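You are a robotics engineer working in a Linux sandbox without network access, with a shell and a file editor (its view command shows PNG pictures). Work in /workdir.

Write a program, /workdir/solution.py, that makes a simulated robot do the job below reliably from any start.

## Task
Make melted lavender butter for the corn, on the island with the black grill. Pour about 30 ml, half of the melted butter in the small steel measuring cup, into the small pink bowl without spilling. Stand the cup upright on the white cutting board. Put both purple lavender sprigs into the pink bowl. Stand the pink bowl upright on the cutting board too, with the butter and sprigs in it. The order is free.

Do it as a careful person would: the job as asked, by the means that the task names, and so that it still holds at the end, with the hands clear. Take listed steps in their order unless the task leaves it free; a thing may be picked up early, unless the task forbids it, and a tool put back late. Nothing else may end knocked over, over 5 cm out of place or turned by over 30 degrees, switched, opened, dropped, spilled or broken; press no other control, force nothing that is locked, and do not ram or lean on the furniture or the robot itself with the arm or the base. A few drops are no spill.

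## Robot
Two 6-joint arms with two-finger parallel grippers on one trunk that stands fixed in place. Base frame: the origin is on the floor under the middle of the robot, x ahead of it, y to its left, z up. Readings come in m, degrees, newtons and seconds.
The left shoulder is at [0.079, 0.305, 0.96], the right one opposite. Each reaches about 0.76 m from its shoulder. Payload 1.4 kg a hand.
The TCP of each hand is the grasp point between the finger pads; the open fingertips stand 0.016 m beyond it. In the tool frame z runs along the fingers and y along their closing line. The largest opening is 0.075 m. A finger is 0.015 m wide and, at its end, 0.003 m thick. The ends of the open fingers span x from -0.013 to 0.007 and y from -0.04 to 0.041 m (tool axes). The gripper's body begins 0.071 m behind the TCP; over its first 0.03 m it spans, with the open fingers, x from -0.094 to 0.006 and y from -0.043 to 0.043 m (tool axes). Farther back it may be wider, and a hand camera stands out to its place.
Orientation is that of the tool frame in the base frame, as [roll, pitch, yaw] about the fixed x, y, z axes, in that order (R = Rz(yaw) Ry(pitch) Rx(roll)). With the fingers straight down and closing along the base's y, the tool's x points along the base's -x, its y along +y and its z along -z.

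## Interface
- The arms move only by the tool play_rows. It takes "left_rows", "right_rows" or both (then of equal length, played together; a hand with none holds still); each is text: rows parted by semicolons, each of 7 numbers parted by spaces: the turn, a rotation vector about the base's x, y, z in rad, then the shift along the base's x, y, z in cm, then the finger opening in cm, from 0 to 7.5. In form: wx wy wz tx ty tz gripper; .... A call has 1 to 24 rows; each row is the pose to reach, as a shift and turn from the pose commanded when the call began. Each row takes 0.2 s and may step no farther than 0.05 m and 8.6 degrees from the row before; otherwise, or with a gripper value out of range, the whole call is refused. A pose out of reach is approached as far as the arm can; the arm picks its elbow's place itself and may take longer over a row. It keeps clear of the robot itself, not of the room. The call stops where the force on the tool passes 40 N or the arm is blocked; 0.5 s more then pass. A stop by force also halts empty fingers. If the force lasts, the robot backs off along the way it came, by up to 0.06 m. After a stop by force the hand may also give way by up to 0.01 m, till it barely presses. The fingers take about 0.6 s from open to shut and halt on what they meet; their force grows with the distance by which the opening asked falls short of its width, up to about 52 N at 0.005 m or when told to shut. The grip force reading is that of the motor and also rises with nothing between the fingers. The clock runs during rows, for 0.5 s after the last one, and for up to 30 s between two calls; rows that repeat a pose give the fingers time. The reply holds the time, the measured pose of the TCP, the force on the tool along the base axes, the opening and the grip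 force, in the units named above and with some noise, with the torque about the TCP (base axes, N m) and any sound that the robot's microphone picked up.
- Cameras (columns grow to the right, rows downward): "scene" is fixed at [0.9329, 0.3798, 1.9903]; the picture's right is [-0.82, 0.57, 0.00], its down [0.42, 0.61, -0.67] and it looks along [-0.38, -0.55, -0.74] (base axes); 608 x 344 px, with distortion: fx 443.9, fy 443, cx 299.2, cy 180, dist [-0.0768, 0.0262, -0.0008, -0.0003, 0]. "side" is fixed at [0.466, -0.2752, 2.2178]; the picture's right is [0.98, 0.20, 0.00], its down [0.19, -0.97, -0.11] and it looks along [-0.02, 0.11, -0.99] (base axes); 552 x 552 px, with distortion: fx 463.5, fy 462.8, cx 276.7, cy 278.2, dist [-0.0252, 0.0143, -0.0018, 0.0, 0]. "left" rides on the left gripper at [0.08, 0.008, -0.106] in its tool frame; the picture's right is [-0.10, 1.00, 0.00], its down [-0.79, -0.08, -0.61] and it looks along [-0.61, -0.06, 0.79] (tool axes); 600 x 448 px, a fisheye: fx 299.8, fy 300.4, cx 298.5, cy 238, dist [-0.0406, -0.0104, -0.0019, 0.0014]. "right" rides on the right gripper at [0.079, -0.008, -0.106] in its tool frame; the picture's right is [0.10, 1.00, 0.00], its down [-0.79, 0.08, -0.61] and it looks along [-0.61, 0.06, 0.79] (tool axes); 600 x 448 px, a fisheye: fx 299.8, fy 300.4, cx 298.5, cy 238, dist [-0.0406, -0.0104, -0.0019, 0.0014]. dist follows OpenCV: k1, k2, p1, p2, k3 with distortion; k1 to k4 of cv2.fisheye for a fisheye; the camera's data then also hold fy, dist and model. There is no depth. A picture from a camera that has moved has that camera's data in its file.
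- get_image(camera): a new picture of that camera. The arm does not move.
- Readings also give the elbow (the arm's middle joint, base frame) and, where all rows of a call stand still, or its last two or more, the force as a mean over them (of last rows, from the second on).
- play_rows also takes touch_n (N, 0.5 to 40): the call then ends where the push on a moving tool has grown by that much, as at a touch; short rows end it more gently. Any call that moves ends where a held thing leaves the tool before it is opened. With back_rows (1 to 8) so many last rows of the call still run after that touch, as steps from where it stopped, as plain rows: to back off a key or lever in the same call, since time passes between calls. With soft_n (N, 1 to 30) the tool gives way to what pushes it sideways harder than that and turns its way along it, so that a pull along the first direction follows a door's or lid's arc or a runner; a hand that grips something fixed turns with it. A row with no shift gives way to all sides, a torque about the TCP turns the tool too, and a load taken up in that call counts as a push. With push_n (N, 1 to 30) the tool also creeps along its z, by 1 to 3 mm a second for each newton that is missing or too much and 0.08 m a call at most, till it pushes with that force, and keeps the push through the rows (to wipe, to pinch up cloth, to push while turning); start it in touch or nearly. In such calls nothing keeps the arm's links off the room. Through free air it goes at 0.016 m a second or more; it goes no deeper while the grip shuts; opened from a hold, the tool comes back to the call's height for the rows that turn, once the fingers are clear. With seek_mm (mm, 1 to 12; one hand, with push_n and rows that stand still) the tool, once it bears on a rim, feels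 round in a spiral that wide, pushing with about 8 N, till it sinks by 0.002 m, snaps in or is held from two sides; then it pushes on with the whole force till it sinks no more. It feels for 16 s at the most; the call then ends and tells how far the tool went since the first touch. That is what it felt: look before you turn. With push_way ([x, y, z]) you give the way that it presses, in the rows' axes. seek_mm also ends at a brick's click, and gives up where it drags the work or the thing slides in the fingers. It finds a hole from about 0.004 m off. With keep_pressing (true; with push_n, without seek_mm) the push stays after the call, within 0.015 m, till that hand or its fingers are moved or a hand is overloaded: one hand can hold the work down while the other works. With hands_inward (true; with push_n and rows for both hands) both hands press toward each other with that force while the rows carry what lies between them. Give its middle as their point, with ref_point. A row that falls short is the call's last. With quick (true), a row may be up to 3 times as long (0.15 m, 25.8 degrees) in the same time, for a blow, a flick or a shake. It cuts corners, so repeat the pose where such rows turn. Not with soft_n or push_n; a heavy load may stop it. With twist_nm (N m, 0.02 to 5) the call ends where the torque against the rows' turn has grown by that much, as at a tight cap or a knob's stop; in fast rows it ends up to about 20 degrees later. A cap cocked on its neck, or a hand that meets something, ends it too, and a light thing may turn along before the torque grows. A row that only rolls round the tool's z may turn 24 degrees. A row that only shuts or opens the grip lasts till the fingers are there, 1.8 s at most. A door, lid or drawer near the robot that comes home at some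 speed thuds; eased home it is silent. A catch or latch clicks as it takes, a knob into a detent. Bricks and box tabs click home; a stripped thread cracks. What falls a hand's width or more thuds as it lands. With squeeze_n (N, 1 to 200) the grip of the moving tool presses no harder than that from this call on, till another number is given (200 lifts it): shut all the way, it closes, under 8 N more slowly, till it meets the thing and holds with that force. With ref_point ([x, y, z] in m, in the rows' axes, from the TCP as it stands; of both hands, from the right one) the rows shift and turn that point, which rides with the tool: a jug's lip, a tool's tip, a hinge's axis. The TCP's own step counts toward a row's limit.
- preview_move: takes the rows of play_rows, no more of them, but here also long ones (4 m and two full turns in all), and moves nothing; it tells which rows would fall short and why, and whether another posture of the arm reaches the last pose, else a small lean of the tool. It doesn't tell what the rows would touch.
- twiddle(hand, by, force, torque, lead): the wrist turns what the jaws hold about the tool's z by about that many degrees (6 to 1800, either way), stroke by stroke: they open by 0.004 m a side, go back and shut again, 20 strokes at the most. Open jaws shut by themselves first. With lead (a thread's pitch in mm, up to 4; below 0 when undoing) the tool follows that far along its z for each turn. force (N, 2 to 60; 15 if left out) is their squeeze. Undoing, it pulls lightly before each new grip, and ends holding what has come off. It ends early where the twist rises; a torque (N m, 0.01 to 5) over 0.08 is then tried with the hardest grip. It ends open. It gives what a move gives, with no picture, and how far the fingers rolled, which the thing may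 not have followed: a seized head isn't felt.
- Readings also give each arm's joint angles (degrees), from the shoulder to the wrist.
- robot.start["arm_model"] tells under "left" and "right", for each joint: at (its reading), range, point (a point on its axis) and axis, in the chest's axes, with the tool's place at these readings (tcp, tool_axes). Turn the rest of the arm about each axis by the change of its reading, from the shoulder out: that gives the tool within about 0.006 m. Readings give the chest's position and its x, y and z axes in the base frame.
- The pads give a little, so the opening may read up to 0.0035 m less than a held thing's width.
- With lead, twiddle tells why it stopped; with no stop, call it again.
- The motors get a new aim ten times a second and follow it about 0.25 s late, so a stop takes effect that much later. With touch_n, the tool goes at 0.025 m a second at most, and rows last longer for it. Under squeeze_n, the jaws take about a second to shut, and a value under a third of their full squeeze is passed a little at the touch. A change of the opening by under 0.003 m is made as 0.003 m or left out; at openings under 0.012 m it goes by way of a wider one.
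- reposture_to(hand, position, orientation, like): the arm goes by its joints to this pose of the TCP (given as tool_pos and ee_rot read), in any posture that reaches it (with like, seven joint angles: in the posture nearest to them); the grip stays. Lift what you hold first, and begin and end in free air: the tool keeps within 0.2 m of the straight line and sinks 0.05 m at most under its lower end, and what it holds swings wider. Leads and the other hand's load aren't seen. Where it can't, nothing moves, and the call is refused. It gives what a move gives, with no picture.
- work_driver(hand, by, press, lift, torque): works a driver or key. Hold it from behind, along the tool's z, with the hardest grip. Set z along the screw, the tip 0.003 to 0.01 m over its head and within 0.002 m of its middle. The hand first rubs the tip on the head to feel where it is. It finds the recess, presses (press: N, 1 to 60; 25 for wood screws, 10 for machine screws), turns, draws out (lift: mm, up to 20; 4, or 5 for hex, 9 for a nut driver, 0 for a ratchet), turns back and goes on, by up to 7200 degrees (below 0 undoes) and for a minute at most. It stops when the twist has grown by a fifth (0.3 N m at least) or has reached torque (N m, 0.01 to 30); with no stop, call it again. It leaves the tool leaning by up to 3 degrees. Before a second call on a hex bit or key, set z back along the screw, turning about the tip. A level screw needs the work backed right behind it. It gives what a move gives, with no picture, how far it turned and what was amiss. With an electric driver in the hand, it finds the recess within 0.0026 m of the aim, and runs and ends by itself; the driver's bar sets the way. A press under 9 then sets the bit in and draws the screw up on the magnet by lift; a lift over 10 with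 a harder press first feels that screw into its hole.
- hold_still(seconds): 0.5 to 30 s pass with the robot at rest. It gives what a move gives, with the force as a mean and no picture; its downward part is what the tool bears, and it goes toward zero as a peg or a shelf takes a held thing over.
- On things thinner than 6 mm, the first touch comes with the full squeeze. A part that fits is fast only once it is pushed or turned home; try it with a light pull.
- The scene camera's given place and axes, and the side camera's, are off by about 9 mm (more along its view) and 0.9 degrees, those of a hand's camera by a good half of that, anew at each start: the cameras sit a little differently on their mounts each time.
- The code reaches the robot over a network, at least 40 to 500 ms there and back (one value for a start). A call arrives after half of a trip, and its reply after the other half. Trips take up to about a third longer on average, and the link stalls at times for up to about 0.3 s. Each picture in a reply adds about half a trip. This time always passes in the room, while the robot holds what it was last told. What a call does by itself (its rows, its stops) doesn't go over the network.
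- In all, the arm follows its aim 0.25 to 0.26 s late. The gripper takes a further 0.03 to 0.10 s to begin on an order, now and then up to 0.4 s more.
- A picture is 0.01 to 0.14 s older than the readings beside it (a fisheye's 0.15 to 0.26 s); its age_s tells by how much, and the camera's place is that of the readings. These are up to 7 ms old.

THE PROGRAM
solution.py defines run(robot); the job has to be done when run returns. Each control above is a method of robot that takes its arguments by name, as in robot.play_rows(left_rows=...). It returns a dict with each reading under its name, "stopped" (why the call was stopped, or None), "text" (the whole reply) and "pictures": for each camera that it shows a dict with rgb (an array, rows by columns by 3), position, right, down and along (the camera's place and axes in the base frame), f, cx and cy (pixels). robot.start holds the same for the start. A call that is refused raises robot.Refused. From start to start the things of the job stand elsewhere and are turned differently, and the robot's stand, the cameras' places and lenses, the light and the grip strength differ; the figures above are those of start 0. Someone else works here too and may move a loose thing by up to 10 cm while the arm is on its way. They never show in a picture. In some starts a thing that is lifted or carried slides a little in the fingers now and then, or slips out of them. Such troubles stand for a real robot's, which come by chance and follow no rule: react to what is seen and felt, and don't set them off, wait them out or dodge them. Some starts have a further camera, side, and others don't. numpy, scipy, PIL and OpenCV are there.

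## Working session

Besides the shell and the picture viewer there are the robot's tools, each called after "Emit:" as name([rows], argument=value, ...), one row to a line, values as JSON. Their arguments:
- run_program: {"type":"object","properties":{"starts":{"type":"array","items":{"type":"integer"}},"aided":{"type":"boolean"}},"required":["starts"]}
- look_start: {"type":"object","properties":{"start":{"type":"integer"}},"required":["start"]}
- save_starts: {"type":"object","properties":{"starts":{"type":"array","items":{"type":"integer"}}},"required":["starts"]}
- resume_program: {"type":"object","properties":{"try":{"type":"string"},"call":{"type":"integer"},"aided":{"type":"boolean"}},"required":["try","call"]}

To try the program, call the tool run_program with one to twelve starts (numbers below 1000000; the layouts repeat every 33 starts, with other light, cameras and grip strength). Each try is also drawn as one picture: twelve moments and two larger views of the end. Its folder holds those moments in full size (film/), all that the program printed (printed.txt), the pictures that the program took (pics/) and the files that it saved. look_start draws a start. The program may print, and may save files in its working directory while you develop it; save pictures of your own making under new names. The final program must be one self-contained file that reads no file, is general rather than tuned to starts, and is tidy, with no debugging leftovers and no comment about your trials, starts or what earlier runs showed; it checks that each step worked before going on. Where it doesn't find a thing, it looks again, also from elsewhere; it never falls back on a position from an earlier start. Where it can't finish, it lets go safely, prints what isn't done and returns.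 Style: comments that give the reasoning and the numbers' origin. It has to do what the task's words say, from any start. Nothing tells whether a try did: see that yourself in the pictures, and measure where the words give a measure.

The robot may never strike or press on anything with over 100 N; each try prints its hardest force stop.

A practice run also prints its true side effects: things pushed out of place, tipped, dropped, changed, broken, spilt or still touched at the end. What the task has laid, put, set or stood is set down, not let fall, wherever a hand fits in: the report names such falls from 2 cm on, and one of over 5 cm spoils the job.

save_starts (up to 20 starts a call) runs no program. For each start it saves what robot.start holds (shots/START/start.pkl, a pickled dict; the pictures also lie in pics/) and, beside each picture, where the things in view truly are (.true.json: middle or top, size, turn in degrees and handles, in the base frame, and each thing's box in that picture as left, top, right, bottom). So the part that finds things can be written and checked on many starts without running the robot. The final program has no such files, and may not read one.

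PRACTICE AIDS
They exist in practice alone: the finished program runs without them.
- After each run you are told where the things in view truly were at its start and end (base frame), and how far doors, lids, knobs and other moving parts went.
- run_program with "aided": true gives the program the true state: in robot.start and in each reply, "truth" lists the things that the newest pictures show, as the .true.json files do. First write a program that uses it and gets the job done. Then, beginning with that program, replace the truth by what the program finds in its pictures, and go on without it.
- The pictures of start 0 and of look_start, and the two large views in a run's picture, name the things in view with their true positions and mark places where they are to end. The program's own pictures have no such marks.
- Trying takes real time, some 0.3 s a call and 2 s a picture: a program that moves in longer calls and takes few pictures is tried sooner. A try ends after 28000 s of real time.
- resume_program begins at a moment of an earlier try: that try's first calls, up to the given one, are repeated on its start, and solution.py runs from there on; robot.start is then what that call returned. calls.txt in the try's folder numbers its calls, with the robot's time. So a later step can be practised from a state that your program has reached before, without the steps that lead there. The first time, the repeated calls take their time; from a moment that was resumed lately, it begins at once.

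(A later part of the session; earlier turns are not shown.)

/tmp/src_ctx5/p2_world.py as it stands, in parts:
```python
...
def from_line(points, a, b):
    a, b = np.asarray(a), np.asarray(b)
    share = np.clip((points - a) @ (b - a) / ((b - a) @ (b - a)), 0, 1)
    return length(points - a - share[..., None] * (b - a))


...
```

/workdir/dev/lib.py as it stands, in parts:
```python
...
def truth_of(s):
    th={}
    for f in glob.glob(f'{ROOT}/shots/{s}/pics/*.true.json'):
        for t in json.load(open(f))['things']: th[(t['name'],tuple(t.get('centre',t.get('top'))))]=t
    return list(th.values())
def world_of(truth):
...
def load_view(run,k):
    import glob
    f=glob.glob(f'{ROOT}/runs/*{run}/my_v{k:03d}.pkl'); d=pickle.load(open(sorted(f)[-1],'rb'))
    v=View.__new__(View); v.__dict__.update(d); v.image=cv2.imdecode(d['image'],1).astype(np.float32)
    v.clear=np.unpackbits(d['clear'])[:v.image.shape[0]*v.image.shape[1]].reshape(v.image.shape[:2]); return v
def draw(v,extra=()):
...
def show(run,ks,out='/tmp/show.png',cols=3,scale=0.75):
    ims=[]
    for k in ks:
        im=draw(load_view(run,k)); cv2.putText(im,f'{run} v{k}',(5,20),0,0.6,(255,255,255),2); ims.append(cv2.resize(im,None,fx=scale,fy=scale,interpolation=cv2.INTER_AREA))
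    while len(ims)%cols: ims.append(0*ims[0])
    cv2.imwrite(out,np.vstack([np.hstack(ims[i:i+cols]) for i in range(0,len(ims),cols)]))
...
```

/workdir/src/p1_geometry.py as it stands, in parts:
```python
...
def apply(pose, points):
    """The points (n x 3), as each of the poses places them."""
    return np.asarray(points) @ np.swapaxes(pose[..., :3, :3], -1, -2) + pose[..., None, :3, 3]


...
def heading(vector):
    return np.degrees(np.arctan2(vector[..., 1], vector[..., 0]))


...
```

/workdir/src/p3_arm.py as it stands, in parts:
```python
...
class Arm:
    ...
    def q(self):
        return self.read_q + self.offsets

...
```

```bash
cd /workdir; grep -v -E "\] (pool|meter) " runs/034_start252/log.txt | cut -c1-210 | sed -n 2,60p; grep -h "miss" runs/034*/log.txt | cut -c1-200 | head -20; grep -h " over " runs/034*/log.txt | awk '{print $6}' | tr '\n' ' '
```

```text
[87s cpu 37 v11] world [ 0.718  -0.4103 -1.    ] [0.546  0.1317 2.    ] [array([ 0.526 , -0.6183,  0.04  ,  1.05  ]), array([ 0.622 , -0.7623,  0.065 ,  1.05  ])] {'bowl': (array([ 0.4906, -0.1546,  0.92  ]), 0
[87s cpu 37 v11] STEP pour
[119s cpu 39 v12] hover cup [ 0.0052 -0.0002 -0.0006] 0.0
[123s cpu 39 v13] low look cup False [0. 0. 0.] 0.0
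[131s cpu 40 v14] hover cup [-0.0043  0.0007  0.0008] 0.0
[134s cpu 41 v15] low look cup False [0. 0. 0.] 0.0
[142s cpu 42 v16] hover cup [0.0027 0.0001 0.    ] 0.0
[147s cpu 42 v17] low look cup False [0. 0. 0.] 0.0
[147s cpu 42 v17] grasp 45.0 0.0093
[151s cpu 42 v17] at grasp [-0.0001 -0.0001 -0.001 ]
[153s cpu 42 v17] width 0.007
[156s cpu 42 v17] miss [-0.0057  0.0012 -0.0171] 2.7344 []
[157s cpu 42 v17] lifted [-0.0003  0.005   1.      0.0003  0.0006  0.0289] 0.0067
[161s cpu 42 v17] pour 0.0217 -150 90
[170s cpu 43 v18] aim [0.0012 0.0022 0.0018]
[233s cpu 46 v27] place cup 0.022 [ 0.672  -0.4695] 0.105
[247s cpu 48 v27] stood [ 0.0107 -0.0087  0.9999 -0.0016  0.0014  0.006 ] 0.0065
[260s cpu 49 v29] poured 29.357 32.0191
[260s cpu 49 v29] STEP move_sprig
[266s cpu 51 v30] hover sprig [0.0001 0.0014 0.    ] 0.0 0.0142 along skew pitch lean [  8.   0. -10.  -0.] None
[271s cpu 52 v31] low look sprig True [ 0.0021 -0.0006  0.    ] 0.0
[279s cpu 52 v31] pressed [-0.0003  0.0004  0.0005]
[284s cpu 52 v31] width 0.0061
[286s cpu 52 v31] tight 0.0059
[293s cpu 53 v31] over 0.0931
[295s cpu 53 v32] hover bowl [ 0.0007 -0.0012 -0.0003]
[295s cpu 53 v32] release 0.018 0.0059
[308s cpu 54 v33] lines [0.9203 0.3385]
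[308s cpu 54 v33] STEP move_sprig
[312s cpu 55 v34] not seen from hover
[436s cpu 76 v52] lines [0.9644 0.2836]
[449s cpu 76 v53] lines [0.9792 0.087 ]
[454s cpu 76 v54] lines [0.6896 0.2702]
[454s cpu 76 v54] TROUBLE no loose sprig was found
[456s cpu 76 v54] STEP move_sprig
[553s cpu 89 v67] lines [0.9947 0.1727]
[557s cpu 89 v68] lines [0.9992 0.3098]
[569s cpu 90 v69] lines [0.9884 0.1162]
[569s cpu 90 v69] TROUBLE no loose sprig was found
[572s cpu 90 v69] STEP move_bowl
[577s cpu 90 v70] hover bowl [-0.0023  0.0023  0.0003] 0.0
[580s cpu 90 v71] low look bowl True [0. 0. 0.] 0.0
[580s cpu 90 v71] grasp -120.0 0.0148
[584s cpu 90 v71] at grasp [-0.0003  0.0004 -0.0019]
[586s cpu 90 v71] width 0.0051
[589s cpu 90 v71] miss [-0.0095 -0.0047 -0.0217] 4.4452 []
[591s cpu 90 v71] lifted [ 0.0005  0.0005  1.      0.0008 -0.0009  0.0295] 0.0051
[591s cpu 90 v71] place bowl 0.016 [ 0.6451 -0.289 ] 0.075
[603s cpu 91 v71] stood [-0.0095 -0.0114  0.9999  0.0008  0.0006 -0.0009] 0.0051
[609s cpu 91 v72] STEP move_sprig
[646s cpu 96 v77] not seen from hover
[778s cpu 118 v96] lines [0.989 0.334]
[782s cpu 118 v96] miss [ 0.0021 -0.0012 -0.0121] 1.0563 []
[783s cpu 118 v97] lines [0.8004 0.5393]
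[783s cpu 118 v97] STEP inspect
[811s cpu 122 v102] lines [0.9607 0.5285]
[811s cpu 122 v102] inspect [ 0.718  -0.4103 -1.    ] {'cup': (array([ 0.6735, -0.47  ,  0.9262]), 0.107), 'bowl': (array([ 0.6563, -0.2893,  0.9251]), 0.086)}
[156s cpu 42 v17] miss [-0.0057  0.0012 -0.0171] 2.7344 []
[589s cpu 90 v71] miss [-0.0095 -0.0047 -0.0217] 4.4452 []
[782s cpu 118 v96] miss [ 0.0021 -0.0012 -0.0121] 1.0563 []
[112s cpu 39 v13] miss [-0.0068  0.0011 -0.0154] 3.1368 []
[307s cpu 54 v35] miss [-0.0106 -0.0009 -0.0222] 4.3709 []
[314s cpu 54 v35] miss [-0.0009  0.0024 -0.012 ] 1.7349 []
[321s cpu 54 v35] miss [0.004  0.0023 0.0173] 2.6163 []
[350s cpu 58 v40] miss [-0.0007 -0.0031  0.0121] 1.0389 []
[206s cpu 45 v22] miss [0.0061 0.0066 0.0224] 3.617 []
[209s cpu 45 v22] miss [ 0.0002  0.003  -0.0159] 1.8805 []
[211s cpu 45 v22] miss [-0.0036 -0.0013 -0.0126] 2.5401 []
[283s cpu 50 v29] miss [0.0018 0.0003 0.0192] 2.4333 []
[341s cpu 52 v34] miss [-0.0064 -0.0068 -0.0255] 4.9379 []
[361s cpu 52 v34] miss [0.004  0.0026 0.0182] 3.58 []
[125s cpu 39 v13] miss [-0.0086  0.0004 -0.014 ] 3.2947 []
[313s cpu 52 v35] miss [-0.0092 -0.0009 -0.0179] 4.0236 []
[284s cpu 54 v31] miss [-0.0032 -0.0032 -0.0131] 1.7214 []
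[324s cpu 56 v35] miss [-0.0063  0.0017 -0.0155] 1.7893 []
[328s cpu 56 v35] miss [-0.0109  0.0056 -0.0099] 2.9066 []
[223s cpu 44 v23] miss [-0.0027  0.0038 -0.0113] 1.7341 []
0.0931 0.0924 0.0885 0.0887 0.0949 0.0914 0.0893 0.0923 0.0932 0.0917 0.0902 0.0849 0.0883 0.0913 0.0903 0.0875 0.088 0.0893 0.0909 0.0948 0.0906 0.092 0.0824 
```

```bash
cd /workdir/dev; python3 -c "
from lib import *
show('034_start252',[8,27,28,29,30,31,32,33,96],scale=0.7)
for k in (11,29,30,31,32,33):
    v=load_view('034_start252',k); print(k,[(s[:3,3],heading(s[:2,0])) for s in v.sprigs], v.tool[:3,3])"; grep "\] world" ../runs/034_start252/log.txt | cut -c200-
```

```text
11 [(array([ 0.3969, -0.215 ,  0.924 ]), np.float64(92.0)), (array([ 0.3308, -0.1393,  0.924 ]), np.float64(-19.999999999999993))] [ 0.5198 -0.4231  1.0253]
29 [(array([ 0.3969, -0.215 ,  0.924 ]), np.float64(92.0)), (array([ 0.3308, -0.1393,  0.924 ]), np.float64(-19.999999999999993))] [ 0.3973 -0.2115  1.0221]
30 [(array([ 0.3954, -0.215 ,  0.924 ]), np.float64(92.0)), (array([ 0.3321, -0.138 ,  0.924 ]), np.float64(-19.999999999999993))] [ 0.3959 -0.2107  0.9692]
31 [(array([ 0.3954, -0.215 ,  0.924 ]), np.float64(92.0)), (array([ 0.3328, -0.1372,  0.924 ]), np.float64(-19.999999999999993))] [ 0.492  -0.1543  1.0216]
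32 [(array([ 0.3328, -0.1372,  0.924 ]), np.float64(-19.999999999999993))] [ 0.4783 -0.1354  1.1107]
33 [(array([ 0.3328, -0.1372,  0.924 ]), np.float64(-19.999999999999993))] [ 0.3331 -0.1402  1.0258]
0.92  ]), 0.0), 'cup': (array([ 0.5048, -0.4568,  0.92  ]), -162.0)} [(array([ 0.3969, -0.215 ,  0.924 ]), 92.0), (array([ 0.3308, -0.1393,  0.924 ]), -19.999999999999993)]
```

View /tmp/show.png

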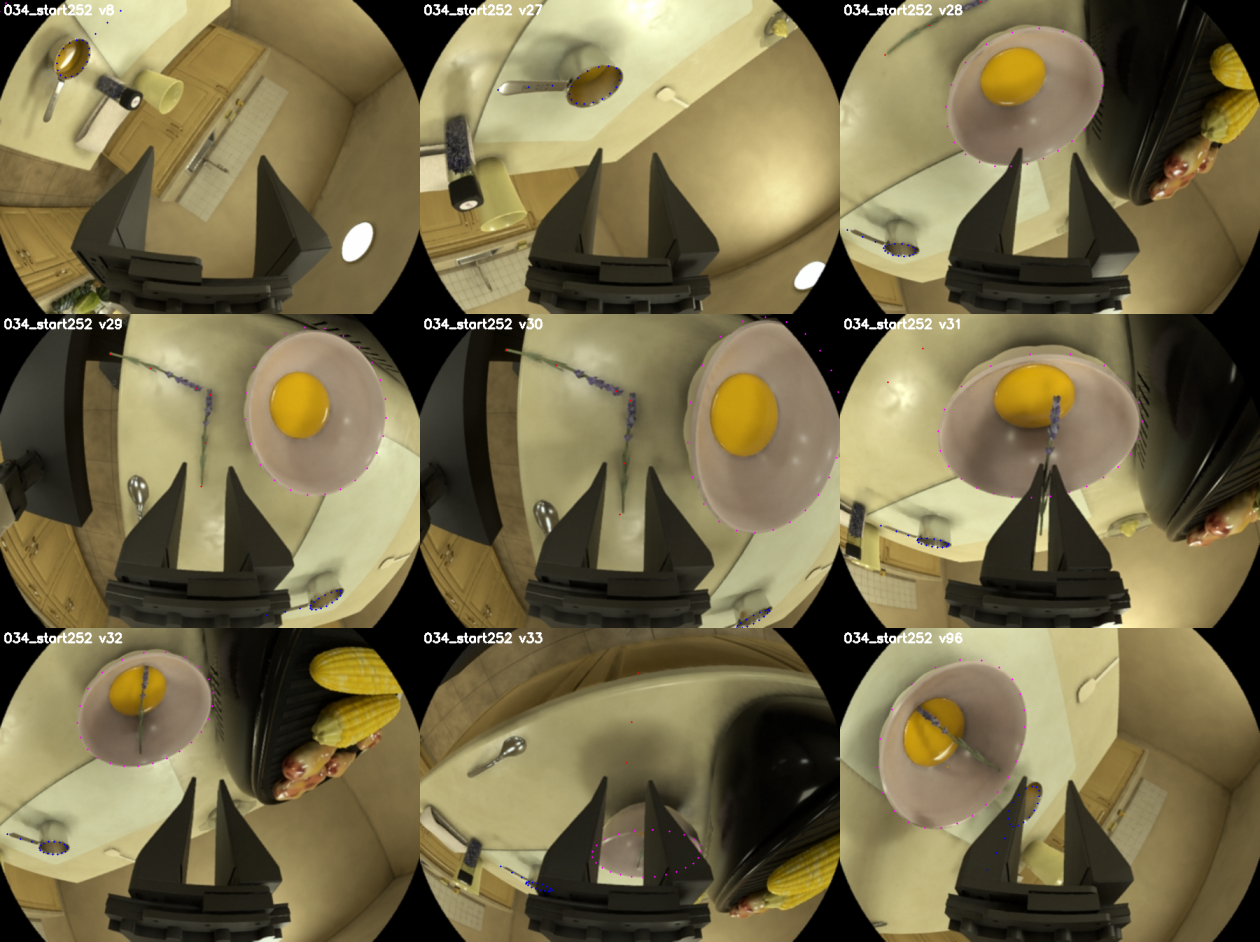

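```bash
cd /workdir; awk '$2>269 && $2<296' runs/034_start252/calls.txt | tr '\n' ';'; cp solution.py /tmp/sol_034.py; cat > solution.py <<'E'
import numpy as np
from PIL import Image
def run(robot):
    def show(tag):
        r=robot.get_image(camera="right"); Image.fromarray(r["pictures"]["right"]["rgb"]).save(tag+".png")
        print(tag,r.get("t"),[(t.get("centre"),t.get("yaw")) for t in r["truth"] if "sprig" in t["name"]])
    show("a")
    for tag,o,s in (("b",1.3,200),("c",0,6),("d",0,15)):
        r=robot.play_rows(right_rows="; ".join([f"0 0 0 0 0 0 {o}"]*3),squeeze_n=s); show(tag)
        if tag=="b": robot.play_rows(right_rows="; ".join([f"0 0 0 0 0 0 {o}"]*4),push_n=3,push_way=[0,0,-1])
    for k in range(3):
        robot.play_rows(right_rows="0 0 0 0 0 0.5 0; 0 0 0 0 0 1 0"); show("e%d"%k)
E
cd dev; python3 -c "
from lib import *
v=load_view('034_start252',30); im=draw(v)[20:220,100:400]; cv2.imwrite('/tmp/show.png',cv2.resize(im,None,fx=3,fy=3,interpolation=cv2.INTER_CUBIC))"
```

```text
126 269.9 s play_rows;127 271.1 s hold_still;128 271.3 s get_image;129 274.2 s play_rows;130 275.7 s play_rows;131 277.2 s play_rows;132 278.8 s play_rows;133 280.4 s play_rows;134 281.9 s play_rows;135 284.2 s play_rows;136 285.5 s play_rows;137 287.7 s play_rows;138 288.9 s play_rows;139 293.3 s play_rows;140 294.6 s hold_still;141 294.8 s get_image;
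```

View /tmp/show.png

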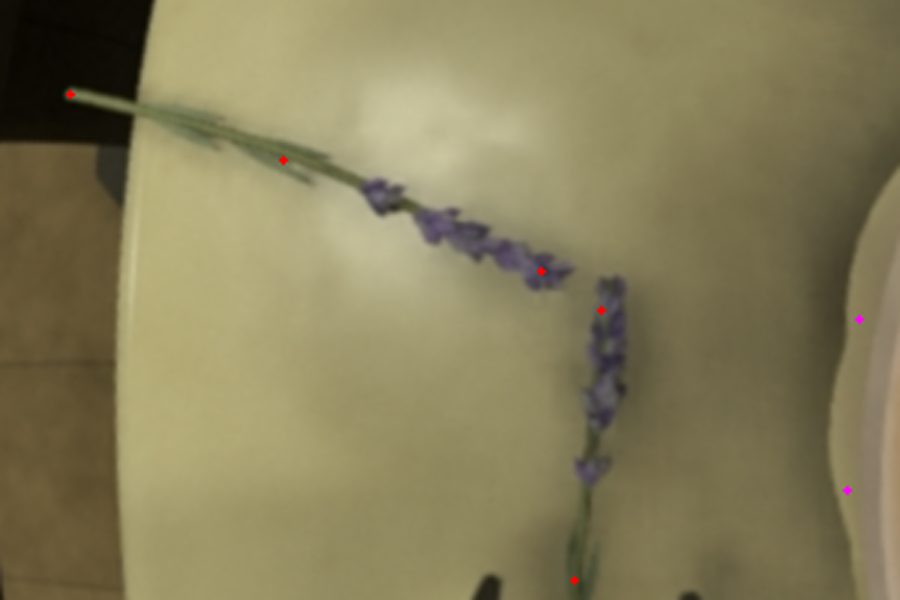

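Emit:
resume_program(try="runs/034_start252", call=132, aided=true)

```text
start 252: the program ran to its end; ended at 292 s after 14 calls; force stops 0; side effects: lavender sprig is still touched; picture: runs/035_start252/film.png
truly, at the start (base frame, m): measuring cup middle [0.464, -0.463, 0.946], turned -163.0 degrees; small bowl middle [0.487, -0.149, 0.957], turned -177.0 degrees; cutting board top [0.716, -0.402, 0.924], turned 90.0 degrees; lavender sprig middle [0.331, -0.136, 0.924], turned -20.0 degrees; pink bowl top [0.487, -0.149, 0.927], turned -177.0 degrees; lavender sprig middle [0.394, -0.206, 0.924], turned 94.0 degrees; teaspoon middle [0.325, -0.333, 0.928], turned -83.0 degrees; electric grill cord middle [0.449, 0.534, 0.93]; corn cob middle [0.428, 0.098, 1.077], turned -90.0 degrees; jar cap middle [0.525, -0.609, 1.032], turned 117.0 degrees; lavender jar middle [0.525, -0.609, 0.976], turned 117.0 degrees; dish towel middle [0.449, -0.704, 0.938], its own corners [[0.524, -0.667, 0.934], [0.523, -0.738, 0.927], [0.542, -0.737, 0.939], [0.554, -0.69, 0.926]], 20% lying open; corn cob middle [0.504, 0.126, 1.076], turned 90.0 degrees; chicken thigh middle [0.603, 0.218, 1.066]; grill plate middle [0.542, 0.128, 1.048], turned 90.0 degrees; electric grill plug middle [0.4, 0.733, 1.015], turned 0.0 degrees
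truly, at the end (base frame, m): measuring cup middle [0.632, -0.473, 0.95], turned -167.0 degrees; small bowl middle [0.487, -0.149, 0.957], turned -177.0 degrees; cutting board top [0.716, -0.402, 0.924], turned 90.0 degrees; lavender sprig middle [0.286, -0.125, 0.924], turned -35.0 degrees; pink bowl top [0.487, -0.149, 0.927], turned -177.0 degrees; lavender sprig middle [0.39, -0.205, 0.942], turned 92.0 degrees; teaspoon middle [0.325, -0.333, 0.928], turned -83.0 degrees; chicken drumstick middle [0.579, 0.046, 1.066]; corn cob middle [0.428, 0.098, 1.077], turned -90.0 degrees; corn cob middle [0.504, 0.126, 1.076], turned 90.0 degrees; electric grill middle [0.542, 0.128, 0.98], turned 90.0 degrees; electric grill plug middle [0.4, 0.733, 1.015], turned 0.0 degrees; chicken thigh middle [0.652, 0.041, 1.065]; grill plate middle [0.542, 0.128, 1.048], turned 90.0 degrees; cutting board middle [0.716, -0.402, 0.922], turned 89.0 degrees; electric grill cord middle [0.449, 0.534, 0.93]
a None [([0.331, -0.136, 0.924], -20.0), ([0.394, -0.206, 0.924], 94.0)]
b None [([0.331, -0.136, 0.924], -20.0), ([0.388, -0.206, 0.924], 87.0)]
c None [([0.286, -0.125, 0.924], -35.0), ([0.388, -0.205, 0.925], 92.0)]
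d None [([0.286, -0.125, 0.924], -35.0), ([0.388, -0.205, 0.925], 92.0)]
e0 None [([0.286, -0.125, 0.924], -35.0), ([0.389, -0.205, 0.926], 92.0)]
e1 None [([0.286, -0.125, 0.924], -35.0), ([0.39, -0.205, 0.934], 92.0)]
e2 None [([0.286, -0.125, 0.924], -35.0), ([0.39, -0.205, 0.942], 92.0)]
```

```bash
cd /workdir; cat > solution.py <<'E'
import numpy as np
def run(robot):
    def show(tag,q=None):
        r=robot.get_image(camera="right")
        print(tag,q and (q["t"],q["right_width"]),[(t.get("centre"),t.get("yaw")) for t in r["truth"] if "sprig" in t["name"]])
    for tag,o,s in (("b",1.3,200),("c",0,2),("d",0,15)):
        r=robot.play_rows(right_rows="; ".join([f"0 0 0 0 0 0 {o}"]*3),squeeze_n=s); show(tag,r)
        if tag=="b": show("b2",robot.play_rows(right_rows="; ".join([f"0 0 0 0 0 0 {o}"]*4),push_n=3,push_way=[0,0,-1]))
E
```

```text
(no output)
```

Emit:
resume_program(try="runs/034_start252", call=132, aided=true)

```text
start 252: the program ran to its end; ended at 286 s after 8 calls; force stops 0; side effects: lavender sprig is still touched; lavender sprig is still touched; picture: runs/036_start252/film.png
truly, at the start (base frame, m): measuring cup middle [0.464, -0.463, 0.946], turned -163.0 degrees; small bowl middle [0.487, -0.149, 0.957], turned -177.0 degrees; cutting board top [0.716, -0.402, 0.924], turned 90.0 degrees; lavender sprig middle [0.331, -0.136, 0.924], turned -20.0 degrees; pink bowl top [0.487, -0.149, 0.927], turned -177.0 degrees; lavender sprig middle [0.394, -0.206, 0.924], turned 94.0 degrees; teaspoon middle [0.325, -0.333, 0.928], turned -83.0 degrees; electric grill cord middle [0.449, 0.534, 0.93]; corn cob middle [0.428, 0.098, 1.077], turned -90.0 degrees; jar cap middle [0.525, -0.609, 1.032], turned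 117.0 degrees; lavender jar middle [0.525, -0.609, 0.976], turned 117.0 degrees; dish towel middle [0.449, -0.704, 0.938], its own corners [[0.524, -0.667, 0.934], [0.523, -0.738, 0.927], [0.542, -0.737, 0.939], [0.554, -0.69, 0.926]], 20% lying open; corn cob middle [0.504, 0.126, 1.076], turned 90.0 degrees; chicken thigh middle [0.603, 0.218, 1.066]; grill plate middle [0.542, 0.128, 1.048], turned 90.0 degrees; electric grill plug middle [0.4, 0.733, 1.015], turned 0.0 degrees
truly, at the end (base frame, m): measuring cup middle [0.632, -0.473, 0.95], turned -167.0 degrees; small bowl middle [0.487, -0.149, 0.957], turned -177.0 degrees; cutting board top [0.716, -0.402, 0.924], turned 90.0 degrees; lavender sprig middle [0.09, -0.096, 0.86], turned -92.0 degrees; pink bowl top [0.487, -0.149, 0.927], turned -177.0 degrees; lavender sprig middle [0.389, -0.205, 0.925], turned 92.0 degrees; teaspoon middle [0.325, -0.333, 0.928], turned -83.0 degrees; chicken drumstick middle [0.579, 0.046, 1.066]; corn cob middle [0.428, 0.098, 1.077], turned -90.0 degrees; corn cob middle [0.504, 0.126, 1.076], turned 90.0 degrees; electric grill middle [0.542, 0.128, 0.98], turned 90.0 degrees; electric grill plug middle [0.4, 0.733, 1.015], turned 0.0 degrees; cutting board middle [0.716, -0.402, 0.922], turned 89.0 degrees; grill plate middle [0.542, 0.128, 1.048], turned 90.0 degrees; chicken thigh middle [0.652, 0.041, 1.065]; electric grill cord middle [0.449, 0.534, 0.93]
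b (280.3, 0.0135) [([0.331, -0.136, 0.924], -20.0), ([0.388, -0.206, 0.924], 88.0)]
b2 (282.3, 0.0135) [([0.331, -0.136, 0.924], -20.0), ([0.388, -0.206, 0.924], 88.0)]
c (284.3, 0.0061) [([0.09, -0.096, 0.86], -92.0), ([0.389, -0.205, 0.925], 92.0)]
d (286.0, 0.0057) [([0.09, -0.096, 0.86], -92.0), ([0.389, -0.205, 0.925], 92.0)]
```

```bash
cd /workdir; cp /tmp/sol_034.py solution.py; grep -h "low look" runs/034_start*/log.txt | awk '{print $7,$8}' | sort | uniq -c; for f in runs/02[6]*/log.txt runs/03[124]*/log.txt; do awk '/release/{n++} /\] lines/{gsub(/[\[\]]/," "); print n, $(NF-1), $NF}' $f; done | sort -k1,1n -k3,3n | awk '{a[$1]=a[$1]" "substr($3,1,4)} END{for(k in a) print k":"a[k]}'; cd dev; cat > t_pairs.py <<'E'
from feas import *
for n in range(33):
    w=world_of(truth_of(n)); a,b=w.sprigs[:2]
    L=np.linspace(-0.056,0.056,57)[:,None]*[1,0,0]
    d=from_line(apply(a,L),*apply(b,L[[0,-1]])).min()
    if d<0.035: print(n,round(d,3),'edge dist',[round(s[0,3]-w.edge,3) for s in (a,b)],[round(heading(s[:2,0])) for s in (a,b)],(b-a)[:2,3])
E
python3 t_pairs.py; grep -n "def sprigs_in_bowl" -A42 ../src/p4b_find.py
```

```text
     12 bowl True
      3 cup False
     11 cup True
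     25 sprig True
0.9996: 
0.9969: 
0.8932: 
0.9998: 
0.9931: 
0.9529: 
0.7145: 
1.:        
0.9932: 
0.7981: 
0.9942: 
0.9856: 
0.941: 
0.9952: 
0.9943: 
0.9953: 
0.9452: 
0.8251: 
0.9927: 
0.9706:  
0.9522: 
0.8772: 
1: 0.03 0.04 0.08 0.08 0.08 0.09 0.09 0.09 0.10 0.10 0.10 0.11 0.12 0.14 0.17 0.17 0.17 0.18 0.19 0.19 0.23 0.24 0.24 0.26 0.26 0.27 0.27 0.28 0.28 0.30 0.33 0.33 0.33 0.33 0.33 0.35 0.36 0.38 0.41 0.44 0.52 0.53 0.55 0.55 0.59 0.71 0.78 0.89 0.92
0.9089: 
2: 0.24 0.30 0.30 0.38 0.40 0.49 0.49 0.51 0.56 0.57 0.58 0.59 0.62 0.62 0.62 0.64 0.65 0.65 0.67 0.68 0.69 0.70 0.70 0.73 0.73 0.73 0.75 0.75 0.76 0.77 0.77 0.77 0.78 0.78 0.80 0.81 0.81 0.82 0.83 0.83 0.83 0.83 0.84 0.84 0.84 0.84 0.84 0.84 0.85 0.85 0.86 0.86 0.86 0.88 0.88 0.89 0.90 0.90 0.91 0.91 0.91 0.94 0.95 0.96 0.96 0.96 0.98 0.99 0.99 0.99 1.
0.9993: 
0.9984: 
0.9791: 
0.8757: 
0 0.031 edge dist [np.float64(0.024), np.float64(0.084)] [44, -85] [ 0.06  -0.045]
1 0.015 edge dist [np.float64(0.028), np.float64(0.088)] [-18, -80] [0.06  0.031]
7 0.024 edge dist [np.float64(0.031), np.float64(0.02)] [-180, 84] [-0.011 -0.08 ]
8 0.03 edge dist [np.float64(0.05), np.float64(0.051)] [-1, -135] [ 0.001 -0.07 ]
9 0.025 edge dist [np.float64(0.031), np.float64(0.024)] [-180, 73] [-0.007 -0.079]
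10 0.03 edge dist [np.float64(0.031), np.float64(0.045)] [-180, 115] [ 0.014 -0.081]
14 0.031 edge dist [np.float64(0.031), np.float64(0.035)] [14, 1] [0.004 0.044]
16 0.023 edge dist [np.float64(0.031), np.float64(0.139)] [-180, 179] [0.108 0.022]
17 0.033 edge dist [np.float64(0.023), np.float64(0.044)] [43, 180] [ 0.021 -0.071]
21 0.007 edge dist [np.float64(0.035), np.float64(0.098)] [-20, 94] [ 0.063 -0.07 ]
28 0.025 edge dist [np.float64(0.03), np.float64(0.067)] [-172, -180] [ 0.037 -0.028]
29 0.028 edge dist [np.float64(0.049), np.float64(0.067)] [14, -180] [ 0.018 -0.038]
322:def sprigs_in_bowl(view, foot):
323-    """How many sprigs lie in the bowl, up to two: each is a thin dark line on pink or yellow."""
324-    points = cells(foot, 0.08, 0.001, foot[2] + 0.03)
325-    pixels = view.pixels(points)
326-    inside = view.shows(pixels) & BOWL_RIM.lets_see(points, view.pose[:3, 3], foot)
327-    # Bowl and butter are both bright in red. Glare is cut off, or its borders would seem dark.
328-    red = np.clip(view.sample(pixels)[..., 0] * 120, 1, 255).astype(np.uint8)
329-    red = np.minimum(np.log(red), np.log(cv2.medianBlur(red, 21)) + 0.05).astype(np.float32)
330-    marks = ramp(cv2.morphologyEx(red, cv2.MORPH_BLACKHAT, np.ones((11, 11))), 0.1, 0.2) * inside
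331-    marks, middle, ratings = marks.astype(np.float32), (len(points) - 1) / 2, []
332-    for _ in range(2):
333-        lines = []
334-        for yaw in range(0, 180, 2):
335-            turning = cv2.getRotationMatrix2D((middle, middle), yaw, 1)
336-            turned = cv2.dilate(cv2.warpAffine(marks, turning, marks.shape), np.ones((3, 1)))
337-            means = cv2.blur(turned, (71, 1), borderType=cv2.BORDER_CONSTANT)
338-            lines.append((means.max(), np.argmax(means.max(1)), turning))
339-        rating, row, turning = max(lines, key=lambda line: line[0])
340-        rows = np.dstack([*np.indices(marks.shape)[::-1], np.ones(marks.shape)]) @ turning[1]
341-        marks[np.abs(rows - row) < 5] = 0
342-        ratings.append(rating)
343-    debug('lines', np.array(ratings))
344-    # A sprig marks most of a line of 71 mm; what is left of the first one marks about a third.
345-    return sum(rating > 0.5 for rating in ratings)
```

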